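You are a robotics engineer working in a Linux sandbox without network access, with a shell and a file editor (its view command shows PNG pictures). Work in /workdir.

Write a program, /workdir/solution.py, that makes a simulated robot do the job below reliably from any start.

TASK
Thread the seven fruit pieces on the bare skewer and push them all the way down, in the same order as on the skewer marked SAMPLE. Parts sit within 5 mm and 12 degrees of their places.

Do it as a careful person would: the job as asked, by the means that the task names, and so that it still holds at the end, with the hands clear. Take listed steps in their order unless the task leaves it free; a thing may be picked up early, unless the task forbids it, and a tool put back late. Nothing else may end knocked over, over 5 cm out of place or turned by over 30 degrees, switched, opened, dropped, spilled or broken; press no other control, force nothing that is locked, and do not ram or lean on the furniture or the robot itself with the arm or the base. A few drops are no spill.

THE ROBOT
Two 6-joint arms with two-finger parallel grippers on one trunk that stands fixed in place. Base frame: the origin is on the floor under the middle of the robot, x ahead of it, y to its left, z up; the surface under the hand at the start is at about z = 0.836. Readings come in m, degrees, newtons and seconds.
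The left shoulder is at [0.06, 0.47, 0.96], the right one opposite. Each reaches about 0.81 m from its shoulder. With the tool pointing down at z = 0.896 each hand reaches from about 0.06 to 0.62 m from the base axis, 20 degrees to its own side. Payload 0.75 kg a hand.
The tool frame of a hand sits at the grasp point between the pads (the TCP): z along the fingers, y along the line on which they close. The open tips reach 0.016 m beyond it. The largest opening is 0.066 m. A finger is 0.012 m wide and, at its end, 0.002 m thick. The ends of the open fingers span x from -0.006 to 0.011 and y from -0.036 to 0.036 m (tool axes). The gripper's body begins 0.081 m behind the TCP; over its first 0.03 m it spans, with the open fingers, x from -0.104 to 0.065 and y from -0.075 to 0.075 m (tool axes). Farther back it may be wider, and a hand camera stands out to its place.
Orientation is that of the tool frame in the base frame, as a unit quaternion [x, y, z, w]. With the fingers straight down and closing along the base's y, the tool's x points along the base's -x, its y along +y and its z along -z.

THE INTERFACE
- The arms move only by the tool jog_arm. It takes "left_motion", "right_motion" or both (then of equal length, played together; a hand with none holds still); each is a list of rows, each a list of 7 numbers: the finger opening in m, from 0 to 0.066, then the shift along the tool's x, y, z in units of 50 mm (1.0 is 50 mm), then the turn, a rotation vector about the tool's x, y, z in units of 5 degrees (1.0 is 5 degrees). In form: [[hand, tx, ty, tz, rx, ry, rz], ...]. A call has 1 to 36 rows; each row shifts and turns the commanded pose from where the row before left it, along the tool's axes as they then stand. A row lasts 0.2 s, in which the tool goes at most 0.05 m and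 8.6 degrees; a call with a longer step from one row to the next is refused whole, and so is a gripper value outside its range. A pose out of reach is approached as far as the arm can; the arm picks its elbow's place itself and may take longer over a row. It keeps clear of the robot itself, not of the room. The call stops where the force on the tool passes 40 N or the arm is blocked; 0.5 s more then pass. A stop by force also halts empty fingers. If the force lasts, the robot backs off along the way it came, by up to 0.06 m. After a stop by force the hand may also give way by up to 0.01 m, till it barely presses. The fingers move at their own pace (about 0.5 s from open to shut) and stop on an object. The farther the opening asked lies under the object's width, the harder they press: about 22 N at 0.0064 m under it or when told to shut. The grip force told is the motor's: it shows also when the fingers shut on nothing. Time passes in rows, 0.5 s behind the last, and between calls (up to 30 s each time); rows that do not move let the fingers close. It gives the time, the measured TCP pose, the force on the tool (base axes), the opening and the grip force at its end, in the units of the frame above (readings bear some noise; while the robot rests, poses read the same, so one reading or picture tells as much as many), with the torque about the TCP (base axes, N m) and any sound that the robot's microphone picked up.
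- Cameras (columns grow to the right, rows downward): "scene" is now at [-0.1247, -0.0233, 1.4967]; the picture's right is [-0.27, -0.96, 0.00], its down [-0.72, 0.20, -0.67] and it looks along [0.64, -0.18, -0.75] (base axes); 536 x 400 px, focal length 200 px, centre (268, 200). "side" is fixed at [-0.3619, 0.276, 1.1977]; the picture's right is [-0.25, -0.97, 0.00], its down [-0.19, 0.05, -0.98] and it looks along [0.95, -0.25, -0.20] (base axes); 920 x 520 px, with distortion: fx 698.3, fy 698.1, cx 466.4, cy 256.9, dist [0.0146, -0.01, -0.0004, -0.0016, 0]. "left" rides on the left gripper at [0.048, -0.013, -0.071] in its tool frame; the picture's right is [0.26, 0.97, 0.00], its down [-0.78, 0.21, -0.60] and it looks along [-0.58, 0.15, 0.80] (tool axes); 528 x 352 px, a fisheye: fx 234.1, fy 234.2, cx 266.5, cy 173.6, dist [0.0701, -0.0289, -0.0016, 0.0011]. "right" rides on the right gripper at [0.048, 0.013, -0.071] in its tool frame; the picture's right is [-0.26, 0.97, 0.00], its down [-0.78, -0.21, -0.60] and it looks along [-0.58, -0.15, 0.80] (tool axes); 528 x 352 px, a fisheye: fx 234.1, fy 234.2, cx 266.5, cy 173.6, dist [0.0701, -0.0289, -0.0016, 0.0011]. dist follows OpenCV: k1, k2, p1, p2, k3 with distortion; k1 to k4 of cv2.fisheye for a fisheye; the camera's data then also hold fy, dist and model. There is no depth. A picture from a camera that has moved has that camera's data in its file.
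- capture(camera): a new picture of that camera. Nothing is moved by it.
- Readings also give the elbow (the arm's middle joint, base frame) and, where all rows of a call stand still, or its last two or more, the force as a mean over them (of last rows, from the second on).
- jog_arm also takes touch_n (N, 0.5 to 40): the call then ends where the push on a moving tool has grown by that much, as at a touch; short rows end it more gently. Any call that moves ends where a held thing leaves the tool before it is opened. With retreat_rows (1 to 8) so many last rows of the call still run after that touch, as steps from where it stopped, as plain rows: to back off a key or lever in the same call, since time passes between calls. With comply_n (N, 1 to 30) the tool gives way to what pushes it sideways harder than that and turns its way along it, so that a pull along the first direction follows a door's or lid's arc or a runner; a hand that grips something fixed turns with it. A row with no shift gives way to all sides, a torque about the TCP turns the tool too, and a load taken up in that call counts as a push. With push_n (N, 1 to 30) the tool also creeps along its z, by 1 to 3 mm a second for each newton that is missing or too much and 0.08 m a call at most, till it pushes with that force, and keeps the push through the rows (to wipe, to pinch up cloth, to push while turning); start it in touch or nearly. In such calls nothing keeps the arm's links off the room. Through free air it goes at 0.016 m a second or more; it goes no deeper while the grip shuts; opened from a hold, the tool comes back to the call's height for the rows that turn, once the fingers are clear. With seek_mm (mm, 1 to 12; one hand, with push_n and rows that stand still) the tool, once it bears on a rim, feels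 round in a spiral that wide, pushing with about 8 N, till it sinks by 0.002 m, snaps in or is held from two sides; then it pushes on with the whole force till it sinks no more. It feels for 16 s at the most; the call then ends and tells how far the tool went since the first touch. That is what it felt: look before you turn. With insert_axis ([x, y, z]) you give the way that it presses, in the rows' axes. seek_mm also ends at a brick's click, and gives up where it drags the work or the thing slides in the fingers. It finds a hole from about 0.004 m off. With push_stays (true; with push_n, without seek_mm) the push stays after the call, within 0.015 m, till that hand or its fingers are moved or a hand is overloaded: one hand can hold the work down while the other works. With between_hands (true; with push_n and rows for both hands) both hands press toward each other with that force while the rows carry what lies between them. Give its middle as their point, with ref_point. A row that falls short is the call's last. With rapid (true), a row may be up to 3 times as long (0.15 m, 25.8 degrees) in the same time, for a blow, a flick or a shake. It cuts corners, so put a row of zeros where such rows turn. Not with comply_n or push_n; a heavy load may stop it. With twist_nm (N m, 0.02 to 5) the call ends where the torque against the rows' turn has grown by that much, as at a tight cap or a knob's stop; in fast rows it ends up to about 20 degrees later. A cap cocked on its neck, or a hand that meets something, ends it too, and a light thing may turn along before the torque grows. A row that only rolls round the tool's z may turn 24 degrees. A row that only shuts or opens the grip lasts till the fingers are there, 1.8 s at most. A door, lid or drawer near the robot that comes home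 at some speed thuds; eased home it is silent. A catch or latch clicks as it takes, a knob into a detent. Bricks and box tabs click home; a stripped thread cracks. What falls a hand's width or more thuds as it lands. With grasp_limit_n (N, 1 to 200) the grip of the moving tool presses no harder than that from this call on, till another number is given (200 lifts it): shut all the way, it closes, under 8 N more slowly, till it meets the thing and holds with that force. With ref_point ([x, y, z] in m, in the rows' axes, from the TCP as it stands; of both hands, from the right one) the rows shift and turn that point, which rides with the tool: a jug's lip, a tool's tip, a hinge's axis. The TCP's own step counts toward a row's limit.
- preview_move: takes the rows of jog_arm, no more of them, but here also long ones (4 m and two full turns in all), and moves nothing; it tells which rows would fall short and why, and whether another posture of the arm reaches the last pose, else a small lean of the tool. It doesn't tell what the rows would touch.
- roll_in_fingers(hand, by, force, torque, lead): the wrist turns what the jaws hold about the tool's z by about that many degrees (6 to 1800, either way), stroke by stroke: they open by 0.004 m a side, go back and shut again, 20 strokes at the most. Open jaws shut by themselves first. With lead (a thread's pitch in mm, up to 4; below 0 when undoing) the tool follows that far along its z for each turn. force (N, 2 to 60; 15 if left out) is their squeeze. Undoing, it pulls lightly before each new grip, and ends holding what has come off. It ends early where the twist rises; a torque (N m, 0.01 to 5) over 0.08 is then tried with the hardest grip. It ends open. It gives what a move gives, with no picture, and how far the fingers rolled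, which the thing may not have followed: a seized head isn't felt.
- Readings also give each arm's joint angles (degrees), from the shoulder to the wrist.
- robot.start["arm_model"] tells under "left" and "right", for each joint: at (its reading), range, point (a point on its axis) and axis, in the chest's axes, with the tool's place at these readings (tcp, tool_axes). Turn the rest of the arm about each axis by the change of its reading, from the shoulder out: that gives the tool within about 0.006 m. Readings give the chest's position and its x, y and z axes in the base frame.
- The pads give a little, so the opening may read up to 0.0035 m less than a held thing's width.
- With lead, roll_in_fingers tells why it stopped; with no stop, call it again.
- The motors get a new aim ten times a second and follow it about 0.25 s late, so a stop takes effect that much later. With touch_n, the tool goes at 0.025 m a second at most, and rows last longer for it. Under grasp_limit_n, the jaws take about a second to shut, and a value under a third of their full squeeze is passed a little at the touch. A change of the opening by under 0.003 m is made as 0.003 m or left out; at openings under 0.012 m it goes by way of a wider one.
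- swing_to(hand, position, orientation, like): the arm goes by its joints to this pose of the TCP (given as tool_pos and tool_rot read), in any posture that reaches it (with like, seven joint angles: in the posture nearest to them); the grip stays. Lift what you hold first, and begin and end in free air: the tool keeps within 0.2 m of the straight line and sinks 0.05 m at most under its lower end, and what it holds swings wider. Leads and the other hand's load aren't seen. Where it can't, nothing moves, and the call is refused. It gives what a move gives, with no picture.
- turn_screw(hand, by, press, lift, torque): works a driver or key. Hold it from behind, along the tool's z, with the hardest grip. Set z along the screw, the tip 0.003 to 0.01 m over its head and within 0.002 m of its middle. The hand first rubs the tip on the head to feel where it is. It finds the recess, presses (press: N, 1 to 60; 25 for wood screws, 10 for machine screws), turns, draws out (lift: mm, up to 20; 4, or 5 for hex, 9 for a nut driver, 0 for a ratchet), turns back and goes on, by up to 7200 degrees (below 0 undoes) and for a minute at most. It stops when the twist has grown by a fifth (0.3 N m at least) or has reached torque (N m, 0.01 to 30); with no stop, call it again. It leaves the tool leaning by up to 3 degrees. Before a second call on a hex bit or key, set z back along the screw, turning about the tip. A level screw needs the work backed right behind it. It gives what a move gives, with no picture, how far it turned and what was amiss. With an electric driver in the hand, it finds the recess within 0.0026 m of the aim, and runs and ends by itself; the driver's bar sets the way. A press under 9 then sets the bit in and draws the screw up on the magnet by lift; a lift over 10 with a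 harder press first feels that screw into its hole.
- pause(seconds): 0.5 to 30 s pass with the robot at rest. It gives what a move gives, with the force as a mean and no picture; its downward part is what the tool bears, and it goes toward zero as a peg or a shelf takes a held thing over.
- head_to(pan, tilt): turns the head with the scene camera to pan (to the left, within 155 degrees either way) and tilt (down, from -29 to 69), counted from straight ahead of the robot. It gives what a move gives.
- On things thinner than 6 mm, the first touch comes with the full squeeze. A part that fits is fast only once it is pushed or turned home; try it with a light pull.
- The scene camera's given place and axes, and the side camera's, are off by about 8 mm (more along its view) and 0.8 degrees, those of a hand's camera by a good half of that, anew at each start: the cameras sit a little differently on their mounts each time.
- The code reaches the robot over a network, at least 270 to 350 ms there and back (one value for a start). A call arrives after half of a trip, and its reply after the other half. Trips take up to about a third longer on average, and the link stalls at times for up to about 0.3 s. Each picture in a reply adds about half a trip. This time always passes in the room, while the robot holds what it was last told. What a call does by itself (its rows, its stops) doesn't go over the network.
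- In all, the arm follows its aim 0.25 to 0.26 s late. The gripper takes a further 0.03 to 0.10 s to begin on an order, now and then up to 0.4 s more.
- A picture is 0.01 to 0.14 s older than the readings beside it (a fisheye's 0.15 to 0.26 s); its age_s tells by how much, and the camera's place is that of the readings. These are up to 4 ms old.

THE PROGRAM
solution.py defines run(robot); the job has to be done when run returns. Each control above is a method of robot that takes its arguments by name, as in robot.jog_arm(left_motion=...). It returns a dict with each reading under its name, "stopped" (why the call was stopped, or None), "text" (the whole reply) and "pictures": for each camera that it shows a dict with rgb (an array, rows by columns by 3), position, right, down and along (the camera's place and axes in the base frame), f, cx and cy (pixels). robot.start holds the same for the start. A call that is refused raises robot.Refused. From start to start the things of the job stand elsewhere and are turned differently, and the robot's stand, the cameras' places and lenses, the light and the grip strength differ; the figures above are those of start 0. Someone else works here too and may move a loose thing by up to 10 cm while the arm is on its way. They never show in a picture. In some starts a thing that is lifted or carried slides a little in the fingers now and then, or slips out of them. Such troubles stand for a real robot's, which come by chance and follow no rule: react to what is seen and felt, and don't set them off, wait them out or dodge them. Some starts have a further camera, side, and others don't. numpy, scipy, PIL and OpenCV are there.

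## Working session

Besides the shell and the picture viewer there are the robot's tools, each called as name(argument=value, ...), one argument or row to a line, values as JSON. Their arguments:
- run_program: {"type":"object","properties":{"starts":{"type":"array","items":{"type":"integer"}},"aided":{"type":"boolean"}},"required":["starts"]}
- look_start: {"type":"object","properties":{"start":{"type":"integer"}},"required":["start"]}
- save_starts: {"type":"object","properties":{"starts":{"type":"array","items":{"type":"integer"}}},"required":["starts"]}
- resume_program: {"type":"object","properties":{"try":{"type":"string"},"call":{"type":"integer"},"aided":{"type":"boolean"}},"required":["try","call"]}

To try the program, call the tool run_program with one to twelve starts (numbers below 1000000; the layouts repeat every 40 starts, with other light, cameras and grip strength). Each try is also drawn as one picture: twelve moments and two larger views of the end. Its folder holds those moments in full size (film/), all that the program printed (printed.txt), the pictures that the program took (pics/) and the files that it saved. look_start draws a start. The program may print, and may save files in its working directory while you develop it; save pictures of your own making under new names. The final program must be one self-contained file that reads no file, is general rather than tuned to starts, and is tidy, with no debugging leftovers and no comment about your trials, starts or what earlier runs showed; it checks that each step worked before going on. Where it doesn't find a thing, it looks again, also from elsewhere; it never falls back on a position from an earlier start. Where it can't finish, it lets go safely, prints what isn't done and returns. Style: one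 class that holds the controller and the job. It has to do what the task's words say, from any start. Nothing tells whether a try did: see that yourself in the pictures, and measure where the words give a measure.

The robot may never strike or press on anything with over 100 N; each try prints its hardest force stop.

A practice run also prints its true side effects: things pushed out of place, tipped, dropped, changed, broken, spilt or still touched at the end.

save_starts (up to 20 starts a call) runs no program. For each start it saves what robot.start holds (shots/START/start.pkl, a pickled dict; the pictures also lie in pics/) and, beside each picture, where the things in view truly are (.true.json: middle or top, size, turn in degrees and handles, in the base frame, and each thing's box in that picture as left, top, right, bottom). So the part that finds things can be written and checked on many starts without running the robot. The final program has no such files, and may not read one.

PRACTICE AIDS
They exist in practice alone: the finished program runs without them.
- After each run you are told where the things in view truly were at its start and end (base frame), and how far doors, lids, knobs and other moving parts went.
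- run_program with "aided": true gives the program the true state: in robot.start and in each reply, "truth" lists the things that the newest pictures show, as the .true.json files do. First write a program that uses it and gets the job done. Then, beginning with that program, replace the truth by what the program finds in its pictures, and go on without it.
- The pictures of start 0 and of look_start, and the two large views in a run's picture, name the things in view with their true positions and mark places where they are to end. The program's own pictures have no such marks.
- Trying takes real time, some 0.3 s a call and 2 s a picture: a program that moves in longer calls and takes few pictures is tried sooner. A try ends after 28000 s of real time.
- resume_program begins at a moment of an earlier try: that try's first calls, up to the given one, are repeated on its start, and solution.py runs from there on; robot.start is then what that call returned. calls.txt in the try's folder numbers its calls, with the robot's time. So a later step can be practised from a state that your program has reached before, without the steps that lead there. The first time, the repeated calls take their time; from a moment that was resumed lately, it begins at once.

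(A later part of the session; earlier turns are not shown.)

```bash
cd /workdir/dev; ls -la; cat p0_head.py; cat p1_motion.py
```

```text
total 468
drwxr-xr-x 2 agent agent   4096 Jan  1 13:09 .
drwxr-xr-x 7 agent agent   4096 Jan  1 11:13 ..
-rw-r--r-- 1 agent agent   1466 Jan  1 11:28 D.py
-rw-r--r-- 1 agent agent   2840 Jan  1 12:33 H.py
-rw-r--r-- 1 agent agent   1170 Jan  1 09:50 an7.py
-rw-r--r-- 1 agent agent    125 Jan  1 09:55 build.py
-rw-r--r-- 1 agent agent   2610 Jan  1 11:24 c1.py
-rw-r--r-- 1 agent agent   2237 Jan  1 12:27 c2.py
-rw-r--r-- 1 agent agent   3705 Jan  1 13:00 cal.pkl
-rw-r--r-- 1 agent agent   1593 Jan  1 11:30 colstat.py
-rw-r--r-- 1 agent agent   1932 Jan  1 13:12 dev_tail.py
-rw-r--r-- 1 agent agent    588 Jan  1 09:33 e1.py
-rw-r--r-- 1 agent agent    878 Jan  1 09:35 e2.py
-rw-r--r-- 1 agent agent   1986 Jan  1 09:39 e3.py
-rw-r--r-- 1 agent agent    811 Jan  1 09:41 e4.py
-rw-r--r-- 1 agent agent    785 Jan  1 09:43 e5.py
-rw-r--r-- 1 agent agent    741 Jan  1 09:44 e6.py
-rw-r--r-- 1 agent agent   1233 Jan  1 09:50 e7.py
-rw-r--r-- 1 agent agent   3255 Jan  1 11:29 fingerba.py
-rw-r--r-- 1 agent agent   1367 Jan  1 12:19 lay.py
-rw-r--r-- 1 agent agent   7217 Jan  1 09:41 lib0.py
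-rw-r--r-- 1 agent agent    829 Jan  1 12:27 m2.py
-rw-r--r-- 1 agent agent   1251 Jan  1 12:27 mock.py
-rw-r--r-- 1 agent agent   1159 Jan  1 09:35 mont.py
-rw-r--r-- 1 agent agent   1208 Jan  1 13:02 off.pkl
-rw-r--r-- 1 agent agent   4615 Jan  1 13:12 p0_head.py
-rw-r--r-- 1 agent agent  17273 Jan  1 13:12 p1_motion.py
-rw-r--r-- 1 agent agent  15912 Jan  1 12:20 p1_old.py
-rw-r--r-- 1 agent agent   5808 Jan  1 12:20 p2_old.py
-rw-r--r-- 1 agent agent   5731 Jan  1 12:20 p2_vision.py
-rw-r--r-- 1 agent agent  17936 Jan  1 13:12 p3_pieces.py
-rw-r--r-- 1 agent agent   5305 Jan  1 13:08 p4_survey.py
-rw-r--r-- 1 agent agent 203085 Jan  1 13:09 s1.pkl
-rw-r--r-- 1 agent agent   4472 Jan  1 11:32 shapeba.py
-rw-r--r-- 1 agent agent    691 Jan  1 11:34 t2.py
-rw-r--r-- 1 agent agent   1196 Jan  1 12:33 t_b.py
-rw-r--r-- 1 agent agent   1249 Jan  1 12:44 t_b2.py
-rw-r--r-- 1 agent agent    637 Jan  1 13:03 t_b3.py
-rw-r--r-- 1 agent agent   1135 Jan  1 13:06 t_b4.py
-rw-r--r-- 1 agent agent    792 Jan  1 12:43 t_c.py
-rw-r--r-- 1 agent agent    729 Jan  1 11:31 t_cal.py
-rw-r--r-- 1 agent agent   1179 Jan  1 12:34 t_d.py
-rw-r--r-- 1 agent agent   2284 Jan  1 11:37 t_err.py
-rw-r--r-- 1 agent agent    810 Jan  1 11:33 t_fit.py
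-rw-r--r-- 1 agent agent   1803 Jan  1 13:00 t_fm.py
-rw-r--r-- 1 agent agent   1027 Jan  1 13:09 t_r.py
-rw-r--r-- 1 agent agent    666 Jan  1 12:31 t_s1.py
-rw-r--r-- 1 agent agent   1547 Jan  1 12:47 t_s2.py
-rw-r--r-- 1 agent agent   3315 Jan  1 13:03 t_s3.py
-rw-r--r-- 1 agent agent    554 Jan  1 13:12 t_sk.py
-rw-r--r-- 1 agent agent   1340 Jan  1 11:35 t_sur.py
"""Threads seven fruit pieces on the bare skewer, in the order of the sample.

The right hand threads. The left hand passes on pieces that the right one cannot take as they lie,
and its camera watches the skewer's tip from the side. The arms' readings are only good to a
centimetre, so whatever has to be exact is measured in the pictures, relative to the fingers.
"""
from types import SimpleNamespace as Record

import cv2
import numpy as np
from scipy.ndimage import gaussian_filter
from scipy.spatial.transform import Rotation

UP = np.array([0.0, 0.0, 1.0])
HANDS = ("left", "right")
OTHER = {"left": "right", "right": "left"}
COUNT = 7

# Heights and sizes, in metres.
TABLE_Z = 0.840
BOARD_Z = 0.848
BOARD_SIZE = np.array([0.19, 0.20])
LYING_Z = 0.854
DOME_Z = 0.870
DOME_TOP_Z = 0.905
DOME_PROFILE = np.array([[61, 842], [59, 868], [56, 880], [48, 890], [41, 898], [24, 905]]) / 1000
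TIP_Z = 1.070
THICKNESS = 0.019
WIDE_OPEN = 0.066

# Joints, from the waist to the wrist's roll. They are soft: each gives way to its load, and
# friction holds it short of its aim.
JOINTS = [0, 1, 3, 4, 5, 6]
MIRROR = {"left": np.array([-1, 1, 1, -1, 1, -1]), "right": np.ones(6)}
LINK_WEIGHTS = np.array([2.3, 0.6, 0.5])
SOFTNESS = np.radians([0.0, 1.0, 2.0, 3.5, 3.5, 0.0])
PLAY = np.radians([0.25, 0.1, 0.15, 0.15, 0.15, 0.2])
PLAY_PER_SAG = 0.52
READING_ERRORS = np.radians([1.2, 1.2, 1.2, 3.0, 2.0, 3.0])

# The hand as balls (x, y, z, radius) in tool axes; a finger's y counts from its pad.
FINGER_BALLS = np.array([[0.002, 0.001, 0.011, 0.006], [0.002, 0.005, -0.003, 0.008],
                         [0.002, 0.010, -0.022, 0.013], [0.002, 0.020, -0.052, 0.022]])
BODY_BALLS = np.array([[0.0, -0.052, -0.100, 0.028], [0.0, 0.052, -0.100, 0.028],
                       [0.0, 0.0, -0.110, 0.040], [0.046, 0.0, -0.084, 0.024],
                       [-0.070, 0.0, -0.110, 0.036], [0.0, 0.0, -0.160, 0.045],
                       [0.0, 0.0, -0.205, 0.045]])
PARKING = {"left": np.array([0.24, 0.34, 1.10]), "right": np.array([0.25, -0.40, 1.13])}

# Where a piece's middle belongs in the fingers, and the corner of the fingertips that pushes.
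HOLD_POINT = np.array([0.003, 0.0, 0.0125])
PUSH_POINT = np.array([0.0079, 0.0, 0.0150])
PUSH_LEAN = np.radians(62)
PUSH_OPENING = 0.015
SQUEEZE = 8

# Views of the table. First from above the skewers: x, y, heading and lean. Then aimed at places
# round the board's middle: x, y, heading off the arm's own line, lean and distance.
HIGH_VIEWS = [(0.30, -0.28, 0.0, 0.07), (0.37, -0.22, 0.0, 0.26), (0.35, -0.09, 0.44, 0.28), (0.29, -0.08, 0.0, 0.1)]
TABLE_VIEWS = {"right": [(-0.07, -0.10, 0.0, 0.35, 0.27), (0.06, -0.10, -0.44, 0.58, 0.25),
                         (-0.02, 0.0, 0.44, 0.7, 0.27), (-0.07, -0.14, -0.6, 0.73, 0.22)],
               "left": [(-0.07, 0.08, 0.0, 0.21, 0.27), (0.06, 0.08, 0.44, 0.44, 0.25),
                        (0.07, -0.04, -0.26, 0.66, 0.24), (-0.07, -0.06, 0.44, 0.38, 0.27),
                        (-0.02, 0.06, -0.6, 0.6, 0.25), (0.0, -0.14, 0.0, 0.52, 0.27)]}

# Where the cameras are meant to sit on the hands, in tool axes.
EYE = {"left": np.array([0.048, -0.0128, -0.071]), "right": np.array([0.048, 0.0128, -0.071])}
EYE_ANGLES = {"left": [-104.82, 36.66, 180], "right": [-75.18, 36.66, 180]}

# A finger's outline as its own camera sees it, in tool axes with y counted from the pad.
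FINGER_EDGE = np.array([[13.0, 13.8, -11.5], [7.9, 0.3, 16.3], [-2.2, 0.0, 15.7], [-22.4, 5.5, -41.0]]) / 1000
FINGER_BACK = np.array([[-32, 9, -60], [-10, 60, -70], [20, 50, -48], [19, 30, -30]]) / 1000

# The fruit: outline round the hole, and colour as (red - green, yellow - blue) of the logarithms.
HALF_HEIGHT = 0.0092
SQUARE = 0.013 * np.array([[1, 1], [-1, 1], [-1, -1], [1, -1]])
WEDGE = np.array([[16.2, 0], [12.4, 16.1], [-14.9, 7.7], [-14.9, -7.7], [12.4, -16.1]]) / 1000
ROUND = 0.015 * np.array([[np.cos(a), np.sin(a)] for a in np.arange(16) * np.pi / 8])
FRUITS = {"watermelon": Record(outline=SQUARE, colour=np.array([0.95, 0.55]), width=0.026, grips=4),
          "honeydew": Record(outline=SQUARE, colour=np.array([-0.2, 0.6]), width=0.026, grips=4),
          "pineapple": Record(outline=WEDGE, colour=np.array([0.2, 1.1]), width=0.031, grips=2),
          "banana": Record(outline=ROUND, colour=np.array([0.06, 0.35]), width=0.030, grips=72)}
WOOD = np.array([0.2, 0.55])

# How far sightings are trusted: the quality that chance gives, and their errors in radians and metres.
LEAST_QUALITY = {"dome": 0.25, "banana": 0.25, "watermelon": 0.65, "honeydew": 0.65, "pineapple": 0.65}
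SIGHTING_ERROR = 0.007
HEIGHT_ERROR = 0.004


class FruitSkewering:
    """The controller and the job."""

    class Setback(Exception):
        """A step did not work out; the job looks again and goes on from what it finds."""

    def __init__(self, robot):
        self.robot = robot
        self.state = robot.start
        self.arm = {hand: self.describe_arm(hand) for hand in HANDS}
        self.skewer = self.sample = self.board = self.order = None
        self.pieces, self.decoys, self.sightings = [], [], []
        self.margin = 0.03
        self.far_x = 0.75
        self.threaded = 0
        self.unpushed = None
        self.random = np.random.default_rng(0)

    # ------------------------------------------------------------------ kinematics

    @staticmethod
    def spin(axis, angle):
        """Rotation matrices about a coordinate axis (0, 1 or 2), for any array of angles."""
        angle = np.asarray(angle, float)
        i, j = (axis + 1) % 3, (axis + 2) % 3
        turn = np.zeros(angle.shape + (3, 3))
        turn[..., axis, axis] = 1
        turn[..., i, i] = turn[..., j, j] = np.cos(angle)
        turn[..., j, i] = np.sin(angle)
        turn[..., i, j] = -np.sin(angle)
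        return turn

    @staticmethod
    def unit(v):
        return v / (np.linalg.norm(v, axis=-1, keepdims=True) + 1e-12)

    def tool_axes(self, heading, lean):
        """The tool pointing down, leant by `lean` toward the compass direction `heading`."""
        return self.spin(2, heading) @ self.spin(1, np.pi - lean)

    def describe_arm(self, hand):
        model = self.state["arm_model"][hand]
        points = np.array(model["point"])[JOINTS]
        upper = points[2] - points[1]
        arm = Record(shoulder=points[1] + self.state["chest position"],
                     upper=np.linalg.norm(upper),
                     crook=np.arctan2(np.hypot(*upper[:2]), upper[2]) - np.radians(model["at"][1]),
                     fore=np.linalg.norm(points[4] - points[2]),
                     hand=np.linalg.norm(model["tcp"] - points[4]),
                     limits=np.radians(np.array(model["range"])[JOINTS]),
                     offset=np.zeros(6), way=np.ones(6), aim=None, goal=None,
                     in_step=False, grip=WIDE_OPEN, holds=None, tint=np.zeros(3), eye=EYE[hand],
                     eye_axes=Rotation.from_euler("ZXZ", EYE_ANGLES[hand], degrees=True).as_matrix())
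        return arm

    def links(self, hand, q):
        """Elbow, wrist, TCP and tool axes for any array of joint angles."""
        arm, q = self.arm[hand], np.asarray(q)
        waist = self.spin(2, q[..., 0])
        elbow = arm.shoulder + arm.upper * (waist @ self.spin(1, q[..., 1] + arm.crook))[..., 2]
        fore = waist @ self.spin(1, q[..., 1] + q[..., 2])
        wrist = elbow + arm.fore * fore[..., 2]
        axes = fore @ self.spin(2, q[..., 3]) @ self.spin(1, q[..., 4]) @ self.spin(2, q[..., 5])
        return elbow, wrist, wrist + arm.hand * axes[..., 2], axes

    def solve(self, hand, tcp, axes, near=None):
        """Elbow-up joint angles for any array of poses; NaN where a pose is out of reach."""
        arm = self.arm[hand]
        reach = np.asarray(tcp) - arm.hand * axes[..., 2] - arm.shoulder
        span = np.linalg.norm(reach, axis=-1)
        span = np.where((span < 0.985 * (arm.upper + arm.fore)) & (span > 0.15), span, np.nan)
        bend = np.arccos((span ** 2 - arm.upper ** 2 - arm.fore ** 2) / (2 * arm.upper * arm.fore))
        raised = np.arctan2(arm.fore * np.sin(bend), arm.upper + arm.fore * np.cos(bend))
        upper = np.arctan2(np.hypot(reach[..., 0], reach[..., 1]), reach[..., 2]) - raised
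        waist = np.arctan2(reach[..., 1], reach[..., 0])
        rest = np.swapaxes(self.spin(2, waist) @ self.spin(1, upper + bend), -1, -2) @ axes
        roll = np.arctan2(rest[..., 1, 2], rest[..., 0, 2])
        wanted = 0.0 if near is None else near[3]
        roll = np.where(np.hypot(rest[..., 0, 2], rest[..., 1, 2]) < 1e-3, wanted, roll)
        roll = wanted + (roll - wanted + np.pi / 2) % np.pi - np.pi / 2
        rest = self.spin(2, -roll) @ rest
        q = np.stack([waist, upper - arm.crook, bend + arm.crook, roll,
                      np.arctan2(rest[..., 0, 2], rest[..., 2, 2]),
                      np.arctan2(rest[..., 1, 0], rest[..., 1, 1])], -1)
        inside = (q > arm.limits[:, 0] + 0.08) & (q < arm.limits[:, 1] - 0.08)
        return np.where(inside.all(-1, keepdims=True), q, np.nan)

    def joints(self, hand):
        """The joint readings, sharpened by the finer reading of the tool's place, and corrected."""
        q = np.radians(np.array(self.state[hand + "_joint angles"])[JOINTS]) * MIRROR[hand]
        tcp = self.links(hand, q + 1e-4 * np.vstack([np.zeros(6), np.eye(6)]))[2]
        slope = (tcp[1:] - tcp[0]).T / 1e-4
        return q + np.linalg.pinv(slope) @ (self.state[hand + "_tool_pos"] - tcp[0]) + self.arm[hand].offset

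    def pose(self, hand):
        return self.links(hand, self.joints(hand))[2:]

    @staticmethod
    def handy(q):
        """Whether joint angles keep off the stretched wrist, round which the forearm whirls."""
        pitch, roll = np.abs(q[..., 4]), np.abs(q[..., 3])
        return (pitch > 0.2) & (roll < 1.45)

    def heading_to(self, hand, point):
        away = point[:2] - self.arm[hand].shoulder[:2]
        return np.arctan2(away[1], away[0])

    # ------------------------------------------------------------------ keeping clear

    def balls(self, hand, q, opening):
        """Centres and radii of balls that cover the arm; the first nine are the fingers and their load."""
        elbow, wrist, tcp, axes = self.links(hand, q)
        finger = FINGER_BALLS + [0, opening / 2, 0, 0]
        held = self.arm[hand].holds
        load = np.r_[held.centre, 0.018] if held else finger[0]
        local = np.vstack([finger, finger * [1, -1, 1, 1], load, BODY_BALLS])
        centres = [tcp[..., None, :] + local[:, :3] @ np.swapaxes(axes, -1, -2)]
        for end, shares in ((wrist, [0, 0.2, 0.4, 0.6, 0.8]), (self.arm[hand].shoulder, [0.25, 0.5])):
            centres.append(elbow[..., None, :] + np.array(shares)[:, None] * (end - elbow)[..., None, :])
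        return np.concatenate(centres, -2), np.r_[local[:, 3], [0.045] * 7]

    def posts(self, skip=()):
        """What stands on the table, as round-topped posts: x, y, height of the top's centre, radius."""
        posts = [[*piece.centre, 0.019] for piece in self.pieces if not any(piece is s for s in skip)]
        for dome in (self.skewer, self.sample):
            if dome is not None:
                posts.append([*dome.centre[:2], 0.848, 0.065])
                if not any(dome is s for s in skip):
                    posts.append([*dome.centre[:2], TIP_Z, 0.008])
                    posts.append([*dome.centre[:2], dome.filled_to - 0.012, 0.024])
        return np.array(posts).reshape(-1, 4)

    def clearance(self, hand, q, opening=None, skip=(), alone=False, low=False):
        """The smallest gap between the arm and all else, for any array of joint angles."""
        if opening is None:
            opening = self.state[hand + "_grip_width"]
        centres, radii = self.balls(hand, np.nan_to_num(q), opening)
        x, z = centres[..., 0], centres[..., 2]
        gaps = [z - radii - BOARD_Z + np.where(np.arange(len(radii)) < 9, low, 0.005),
                np.maximum(self.far_x - x, z - 1.0) - radii,
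                np.maximum(self.far_x + 0.1 - x, z - 1.3) - radii]
        for *top, radius in self.posts(skip):
            away = centres - top
            away[..., 2] = np.maximum(away[..., 2], 0)
            gaps.append(np.linalg.norm(away, axis=-1) - radius - radii - self.margin)
        if not alone:
            other = OTHER[hand]
            others, other_radii = self.balls(other, self.joints(other), self.state[other + "_grip_width"])
            apart = np.linalg.norm(centres[..., None, :] - others, axis=-1) - other_radii
            gaps.append(apart.min(-1) - radii - 0.01 - self.margin)
        return np.where(np.isnan(q).any(-1), -1.0, np.min(gaps, axis=(0, -1)))

    def route(self, hand, goal):
        """Corners of a clear way to the joint angles `goal`: straight, or up and drawn back."""
        def ways_out(q):
            _, _, tcp, axes = self.links(hand, q)
            inward = -self.spin(2, q[0])[:, 0]
            ways = [[q]]
            for rise, draw in ((0.04, 0), (0.1, 0), (0.17, 0), (0.26, 0), (0.04, 0.1), (0.12, 0.06),
                               (0.12, 0.16), (0.26, 0.08), (0.26, 0.18)):
                if tcp[2] + rise < 1.22:
                    stops = tcp + np.array([0.02 * UP, rise * UP + draw * inward])
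                    ways.append([q, *self.solve(hand, stops, np.array([axes, axes]), q)])
            return [way for way in ways if not np.isnan(way).any()]

        start = self.arm[hand].goal
        wanted = min(0.025, self.clearance(hand, np.array([start, goal])).min() - 0.002)
        routes = [np.array(out + back[::-1]) for out in ways_out(start) for back in ways_out(goal)]
        best, best_gap = None, min(0.004, wanted)
        for corners in sorted(routes, key=lambda r: self.lengths(hand, r)[-1]):
            gap = self.clearance(hand, self.resample(hand, corners, 0.012)).min()
            if gap >= best_gap:
                best, best_gap = corners, gap
            if gap >= wanted:
                break
        if best is None:
            raise self.Setback(f"no clear way for the {hand} arm")
        return best

    def lengths(self, hand, corners):
        """The running length of a way; turns count like shifts of the same duration."""
        shifts = np.linalg.norm(np.diff(self.links(hand, corners)[2], axis=0), axis=-1)
        turns = np.linalg.norm(np.diff(corners, axis=0), axis=-1)
        return np.r_[0, np.cumsum(np.maximum(shifts, 0.25 * turns) + 1e-9)]

    def resample(self, hand, corners, step, eased=False):
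        along = self.lengths(hand, corners)
        shares = np.linspace(0, 1, int(np.ceil(along[-1] / step)) + 1 + 2 * eased)[1:]
        if eased:
            shares = shares - 0.6 * np.sin(2 * np.pi * shares) / (2 * np.pi)
        return np.stack([np.interp(shares * along[-1], along, angles) for angles in corners.T], -1)

    # ------------------------------------------------------------------ moving

    def slack(self, hand, q, way):
        """What has to be asked beyond the angles `q`: against weight, friction and false readings."""
        near = q[..., None, :] + 1e-4 * np.vstack([np.zeros(6), np.eye(6)])
        energy = np.stack(self.links(hand, near)[:3], -1)[..., 2, :] @ LINK_WEIGHTS
        sag = SOFTNESS * (energy[..., 1:] - energy[..., :1]) / 1e-4
        return sag + way * (PLAY + PLAY_PER_SAG * np.abs(sag)) - self.arm[hand].offset

    def guess_aim(self, hand):
        """Rows count from the commanded pose, which is not told; this is the best guess at it."""
        arm = self.arm[hand]
        arm.goal = self.joints(hand)
        arm.aim = self.links(hand, arm.goal + self.slack(hand, arm.goal, np.zeros(6)))[2:]
        arm.in_step = False

    def get_in_step(self, hand):
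        """Makes the commanded pose known again. The hand has to be in free air."""
        arm = self.arm[hand]
        like = np.zeros(7)
        like[JOINTS] = np.degrees((arm.goal - arm.offset) * MIRROR[hand])
        try:
            self.state = self.robot.swing_to(hand=hand, position=arm.aim[0].tolist(), like=like.tolist(),
                                             orientation=Rotation.from_matrix(arm.aim[1]).as_quat().tolist())
            arm.in_step = not self.state["stopped"]
        except self.robot.Refused:
            arm.in_step = False

    def follow(self, hand, path, opening=None, **options):
        """Moves through the joint angles `path`, one row each."""
        arm = self.arm[hand]
        if np.isnan(path).any():
            raise self.Setback(f"out of the {hand} arm's reach")
        arm.grip = arm.grip if opening is None else float(np.clip(opening, 0, WIDE_OPEN))
        ways, farthest = [], arm.goal
        for q in path:
            arm.way = np.where((q - farthest) * arm.way < -0.001, -arm.way, arm.way)
            farthest = np.where((q - farthest) * arm.way > 0, q, farthest)
            ways.append(arm.way)
        rows = []
        for tcp, axes in zip(*self.links(hand, path + self.slack(hand, path, np.array(ways)))[2:]):
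            shift = arm.aim[1].T @ (tcp - arm.aim[0]) / 0.05
            turn = Rotation.from_matrix(arm.aim[1].T @ axes).as_rotvec()
            parts = int(max(np.linalg.norm(shift) / 0.98, np.linalg.norm(turn) / np.radians(8.4))) + 1
            for part in range(parts):
                along = Rotation.from_rotvec(-turn * part / parts).apply(shift / parts)
                rows.append([arm.grip, *along.tolist(), *(np.degrees(turn) / parts / 5).tolist()])
            arm.aim = tcp, axes
        arm.goal = path[-1]
        for first in range(0, len(rows), 36):
            self.state = self.robot.jog_arm(**{hand + "_motion": rows[first:first + 36]}, **options)
            if self.state["stopped"]:
                self.guess_aim(hand)
                raise self.Setback(f"the {hand} arm stopped: {self.state['stopped']}")
        if np.linalg.norm(self.pose(hand)[0] - self.links(hand, arm.goal)[2]) > 0.03:
            self.guess_aim(hand)
            raise self.Setback(f"the {hand} arm fell short")

    def goal_pose(self, hand):
        return self.links(hand, self.arm[hand].goal)[2:]

    def travel(self, hand, tcp, axes, opening=None):
        """Goes to a pose by a clear way."""
        arm = self.arm[hand]
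        goal = self.solve(hand, tcp, axes)
        if np.isnan(goal).any():
            raise self.Setback(f"out of the {hand} arm's reach")
        if np.abs(goal - arm.goal).max() > 1e-3 or opening not in (None, arm.grip):
            step = 0.018 if arm.holds else 0.03
            self.follow(hand, self.resample(hand, self.route(hand, goal), step, eased=True), opening)
        if not arm.in_step and self.clearance(hand, goal) > 0.025 and tcp[2] > 0.95:
            self.get_in_step(hand)

    def glide(self, hand, shift, step=0.008, opening=None, **options):
        """Shifts the tool along a straight line."""
        tcp, axes = self.goal_pose(hand)
        shares = np.linspace(0, 1, int(np.ceil(np.linalg.norm(shift) / step)) + 1)[1:, None]
        path = self.solve(hand, tcp + shares * shift, axes[None], self.arm[hand].goal)
        self.follow(hand, path, opening, **options)

    def settle(self, hand, tcp, axes, within, opening=None):
        """Comes to rest at a pose nearby, from above, so that no joint reverses on the way down."""
        arm, aim = self.arm[hand], tcp
        for _ in range(5):
            goal, above, below = self.solve(hand, aim + np.outer([0, 0.012, -0.02], UP), axes[None], arm.goal)
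            if np.isnan([goal, above, below]).any():
                raise self.Setback(f"out of the {hand} arm's reach")
            way = np.where(np.abs(below - goal) > 0.002, np.sign(below - goal), [1, -1, 1, 1, -1, 1])
            run_up = way * np.maximum(np.abs(above - goal), 0.012)
            there = self.resample(hand, np.array([arm.goal, goal - run_up]), 0.015)
            self.follow(hand, np.vstack([there, goal - np.outer([1, 1, 0.5, 0], run_up)]), opening)
            miss = tcp - self.pose(hand)[0]
            if np.linalg.norm(miss * [1, 1, 0.5]) < within:
                break
            aim = aim + 0.9 * miss

    def set_fingers(self, hand, opening):
        still = np.tile(self.arm[hand].goal, (6 if opening == 0 else 3, 1))
        self.follow(hand, still, opening, grasp_limit_n=SQUEEZE)
        return self.state[hand + "_grip_width"]

    def vantage(self, hand, target, heading, lean, distance, ahead=0.2):
        """The clear pose nearest to the one asked for from which the camera has the target in view."""
        changes = self.random.normal(0, 1, (3000, 3)) * np.linspace(0, 1, 3000)[:, None]
        axes = self.tool_axes(self.heading_to(hand, target) + heading + 0.5 * changes[:, 0], lean + 0.25 * changes[:, 1])
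        sight = np.outer(distance * np.exp(0.2 * changes[:, 2]), [-np.sin(ahead), 0, np.cos(ahead)])
        tcp = target - np.einsum("pij,pj->pi", axes, self.arm[hand].eye + sight)
        q = self.solve(hand, tcp, axes)
        clear = (self.clearance(hand, q, WIDE_OPEN) > 0.025) & (tcp[:, 2] > 0.92) & self.handy(q)
        if not clear.any():
            raise self.Setback(f"no clear view for the {hand} camera")
        best = np.where(clear, np.square(changes).sum(1), np.inf).argmin()
        return tcp[best], axes[best]

    def park(self, hand):
        place = PARKING[hand]
        self.travel(hand, place, self.tool_axes(self.heading_to(hand, place), 0.3), WIDE_OPEN)

    def rise_from_start(self):
        """Tips both arms back at the shoulder, which lifts the fingers over the skewers."""
        for hand in HANDS:
            self.guess_aim(hand)
            path = self.arm[hand].goal - np.outer(np.linspace(0.01, 0.3, 30), np.eye(6)[1])
            high = self.links(hand, path)[2][:, 2] > 1.125
            self.follow(hand, path[np.linspace(0, max(high.argmax(), 3), 4).astype(int)], WIDE_OPEN)
            self.get_in_step(hand)
```

```bash
cd /workdir/dev; cat p2_vision.py; cat p4_survey.py
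```

```text
    # ------------------------------------------------------------------ pictures

    def look(self, hand):
        """A new picture of a hand's camera, with the pose from which it was taken."""
        picture = self.robot.capture(camera=hand)["pictures"][hand]
        view = Record(hand=hand, reading=self.joints(hand) - self.arm[hand].offset,
                      opening=self.state[hand + "_grip_width"], rgb=np.asarray(picture["rgb"], np.float32),
                      focal=np.array([picture["f"], picture["fy"]]), middle=np.array([picture["cx"], picture["cy"]]),
                      dist=picture["dist"])
        return self.develop(view)

    def develop(self, view):
        """Places the camera, and turns the picture into lightness and two colour channels."""
        arm = self.arm[view.hand]
        view.tcp, view.tool = self.links(view.hand, view.reading + arm.offset)[2:]
        view.origin, view.axes = view.tcp + view.tool @ arm.eye, view.tool @ arm.eye_axes
        red, green, blue = np.log(cv2.GaussianBlur(view.rgb, (0, 0), 0.7) + 8).transpose(2, 0, 1)
        view.shades = np.dstack([(red + green + blue) / 3, red - green, (red + green) / 2 - blue])
        view.shades -= arm.tint.astype(np.float32)
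        rows, columns = np.indices(red.shape)
        free = (np.hypot(columns - view.middle[0], rows - view.middle[1]) < 256).astype(np.uint8)
        for side in (1, -1):
            corners = (np.vstack([FINGER_EDGE, FINGER_BACK]) + [0, view.opening / 2, 0]) * [1, side, 1]
            rim = np.linspace(corners, np.roll(corners, -1, 0), 6, axis=1).reshape(-1, 3)
            cv2.fillPoly(free, [self.project(view, view.tcp + rim @ view.tool.T).round().astype(np.int32)], 0)
        view.free = cv2.erode(free, np.ones((5, 5), np.uint8)).astype(np.float32)
        return view

    @staticmethod
    def lens(view, points):
        """Pixels of points that are given in the camera's axes."""
        aside = np.hypot(points[..., 0], points[..., 1]) + 1e-9
        angle = np.arctan2(aside, points[..., 2])
        bent = angle * np.polyval([*view.dist[::-1], 1], np.minimum(angle ** 2, 2))
        return points[..., :2] * (bent / aside)[..., None] * view.focal + view.middle

    def project(self, view, points):
        return self.lens(view, (points - view.origin) @ view.axes)

    @staticmethod
    def pick(image, pixels):
        """The image's values at any array of pixels; zero outside it."""
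        flat = pixels.reshape(-1, 2).astype(np.float32)
        padded = np.vstack([flat, np.zeros((1024 - len(flat) % 1024, 2), np.float32)])
        values = cv2.remap(image, padded.reshape(-1, 1024, 2), None, cv2.INTER_LINEAR)
        return values.reshape(len(padded), -1)[:len(flat)].reshape(pixels.shape[:-1] + image.shape[2:])

    def search(self, score, start, spread, rounds=12, count=120):
        """The numbers that score best, by drawing ever closer round the best ones so far."""
        best, centre, cover = np.array(start, float), np.array(start, float), np.diag(np.square(spread))
        for _ in range(rounds):
            trials = centre + self.random.standard_normal((count, len(centre))) @ np.linalg.cholesky(cover).T
            trials[0] = best
            scores = score(trials)
            elite = trials[np.argsort(-scores)[:count // 7]]
            cover = 0.3 * cover + 0.7 * (elite - centre).T @ (elite - centre) / len(elite)
            best, centre = elite[0], elite.mean(0)
        return best, scores.max()

    def calibrate(self, views):
        """Finds where a camera sits on its hand from the fingers, which are dark in all its views."""
        view = views[0]
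        arm = self.arm[view.hand]
        brightest = np.max([v.rgb.mean(2) for v in views], 0)
        shares = [np.linspace(0.1, 0.9, count)[:, None] for count in (10, 6, 14)]
        edge = np.vstack([FINGER_EDGE[i] + s * (FINGER_EDGE[i + 1] - FINGER_EDGE[i]) for i, s in enumerate(shares)])
        edge = (edge + [0, view.opening / 2, 0]) * np.array([[1, 1, 1], [1, -1, 1]])[:, None]
        pixels = self.lens(view, (edge - arm.eye) @ arm.eye_axes)
        along = self.unit(np.concatenate([np.gradient(part, axis=1) for part in np.split(pixels, [10, 16], 1)], 1))
        outward = along[..., ::-1] * np.array([[-1, 1], [1, -1]])[:, None]
        found = np.zeros(6)
        for blur, ceiling, shift, turn in ((5, 120, 0.005, 1e-4), (2, 150, 0.001, 0.004), (0.8, 255, 0.0004, 0.003)):
            image = cv2.GaussianBlur(np.minimum(brightest, ceiling), (0, 0), blur)

            def contrast(trials):
                axes = arm.eye_axes @ Rotation.from_rotvec(trials[:, 3:]).as_matrix()
                at = self.lens(view, (edge - arm.eye - trials[:, None, None, :3]) @ axes[:, None])
                step = self.pick(image, at + 1.2 * blur * outward) - self.pick(image, at - 1.2 * blur * outward)
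                return step.mean((1, 2)) - 0.1 * np.square(trials / ([0.005] * 3 + [0.006] * 3)).sum(1)

            found, quality = self.search(contrast, found, [shift] * 3 + [turn] * 3, 16, 200)
        if quality < 25:
            return False
        arm.eye, arm.eye_axes = arm.eye + found[:3], arm.eye_axes @ Rotation.from_rotvec(found[3:]).as_matrix()
        pale = np.vstack([v.shades[(v.rgb.max(2) < 247) & (v.shades[..., 0] > 5) & (v.free > 0), 1:] for v in views])
        counts, edges, _ = np.histogram2d(*pale.T, bins=np.linspace(-0.2, 0.2, 41))
        likely = np.exp(-0.5 * np.square((edges[1:] - 0.005) / 0.07))
        white = np.unravel_index((gaussian_filter(counts, 1.0) * np.outer(likely, likely)).argmax(), counts.shape)
        arm.tint = np.r_[0, edges[list(white)] + 0.005]
        for view in views:
            self.develop(view)
        return True

    # ------------------------------------------------------------------ the survey

    def note_sighting(self, view, thing):
        """Keeps the direction in which a thing was seen, in tool axes."""
        self.sightings.append(Record(hand=view.hand, reading=view.reading, kind=thing.kind,
                                     ray=self.unit(thing.centre - view.origin) @ view.tool,
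                                     weight=max(thing.quality - LEAST_QUALITY[thing.kind], 0.001)))

    def sight_lines(self, offsets):
        """Where the sightings start and which way they run, given the errors of the joint readings."""
        eyes, rays = np.zeros((2, len(self.sightings), 3))
        for hand, offset in offsets.items():
            own = [i for i, seen in enumerate(self.sightings) if seen.hand == hand]
            tcp, tool = self.links(hand, np.reshape([self.sightings[i].reading for i in own], (-1, 6)) + offset)[2:]
            eyes[own] = tcp + tool @ self.arm[hand].eye
            rays[own] = np.einsum("pij,pj->pi", tool, np.reshape([self.sightings[i].ray for i in own], (-1, 3)))
        return eyes, rays

    def triangulate(self, offsets, partners):
        """For each sighting: where it meets its partners, by how much it misses, and how high that is."""
        eyes, rays = self.sight_lines(offsets)
        heights = np.array([DOME_Z if seen.kind == "dome" else LYING_Z for seen in self.sightings])
        blur = SIGHTING_ERROR * (heights - eyes[:, 2]) / rays[:, 2]
        across = (np.eye(3) - rays[:, :, None] * rays[:, None]) / blur[:, None, None]
        normal = across @ across
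        matrix = np.tensordot(partners, normal, 1) + np.outer(UP, UP) / HEIGHT_ERROR ** 2
        pull = np.tensordot(partners, normal @ eyes[..., None], 1) + np.outer(heights, UP)[..., None] / HEIGHT_ERROR ** 2
        centres = np.linalg.solve(matrix, pull)[..., 0]
        return centres, np.einsum("pij,pj->pi", across, centres - eyes), (centres[:, 2] - heights) / HEIGHT_ERROR

    def align_arms(self):
        """Finds the errors of the joint readings, so that all sightings of a thing agree."""
        kinds = np.array([seen.kind for seen in self.sightings])
        trust = np.minimum([3 * seen.weight for seen in self.sightings], 1) * np.where(kinds == "dome", 0.3, 1)
        found = np.concatenate([self.arm[hand].offset for hand in HANDS])
        prior = np.tile(READING_ERRORS, 2) ** -2.0

        def split(values):
            return dict(zip(HANDS, values.reshape(2, 6)))

        def misses(values):
            _, aside, high = self.triangulate(split(values), partners)
            return (np.c_[aside, high / np.sqrt(partners.sum(1))] * np.sqrt(np.diag(partners))[:, None]).ravel()

        for tolerance in np.geomspace(0.03 if self.margin else 0.008, 0.006, 14):
            eyes, rays = self.sight_lines(split(found))
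            partners = np.eye(len(kinds))
            for _ in range(2):
                centres = self.triangulate(split(found), partners)[0]
                apart = np.linalg.norm(np.cross(centres[:, None] - eyes, rays), axis=-1)
                partners = (kinds[:, None] == kinds) * trust / (1 + (apart / tolerance) ** 4)
            miss = misses(found)
            slope = np.array([misses(found + step) - miss for step in 1e-4 * np.eye(12)]) / 1e-4
            found = found - np.linalg.solve(slope @ slope.T + np.diag(prior), slope @ miss + prior * found)
        for hand, offset in split(found).items():
            self.arm[hand].goal = self.arm[hand].goal + offset - self.arm[hand].offset
            self.arm[hand].offset = offset
        for seen, centre in zip(self.sightings, self.triangulate(split(found), partners)[0]):
            seen.centre = centre

    def gather(self, sightings, kind, radius):
        """The things of a kind that these sightings agree on, the surest first."""
        left, things = [seen for seen in sightings if seen.kind == kind], []
        while left:
            centres, weights = np.array([seen.centre for seen in left]), np.array([seen.weight for seen in left])
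            apart = np.linalg.norm(centres[:, None] - centres, axis=-1)
            best = ((apart < radius) @ weights).argmax()
            share = (apart[best] < radius) * weights
            things.append(Record(kind=kind, centre=share @ centres / share.sum(), quality=share.sum(), tries=0))
            left = [seen for seen, gap in zip(left, apart[best]) if gap > 2 * radius]
        return things

    def read_stack(self, views, dome):
        """For each of the seven places on a skewer, the share of glances that see each kind there."""
        votes = np.zeros((COUNT, len(FRUITS)))
        for view in views:
            toward = view.origin - np.r_[dome.centre[:2], DOME_TOP_Z + 0.07]
            if toward[2] < 0.9 * np.hypot(*toward[:2]) < 0.36:
                for place, glance in np.ndindex(COUNT, 12):
                    spot = np.r_[dome.centre[:2], DOME_TOP_Z + (place + 0.5) * THICKNESS]
                    spot += 0.015 * self.unit(toward * [1, 1, 0]) + self.random.normal(0, 0.002, 3)
                    kind = self.identify(view, spot, np.array([0.005, 0.005, 0.002]))
                    votes[place] += [kind == name for name in FRUITS]
        return votes / np.maximum(votes.sum(1, keepdims=True), 6)
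```

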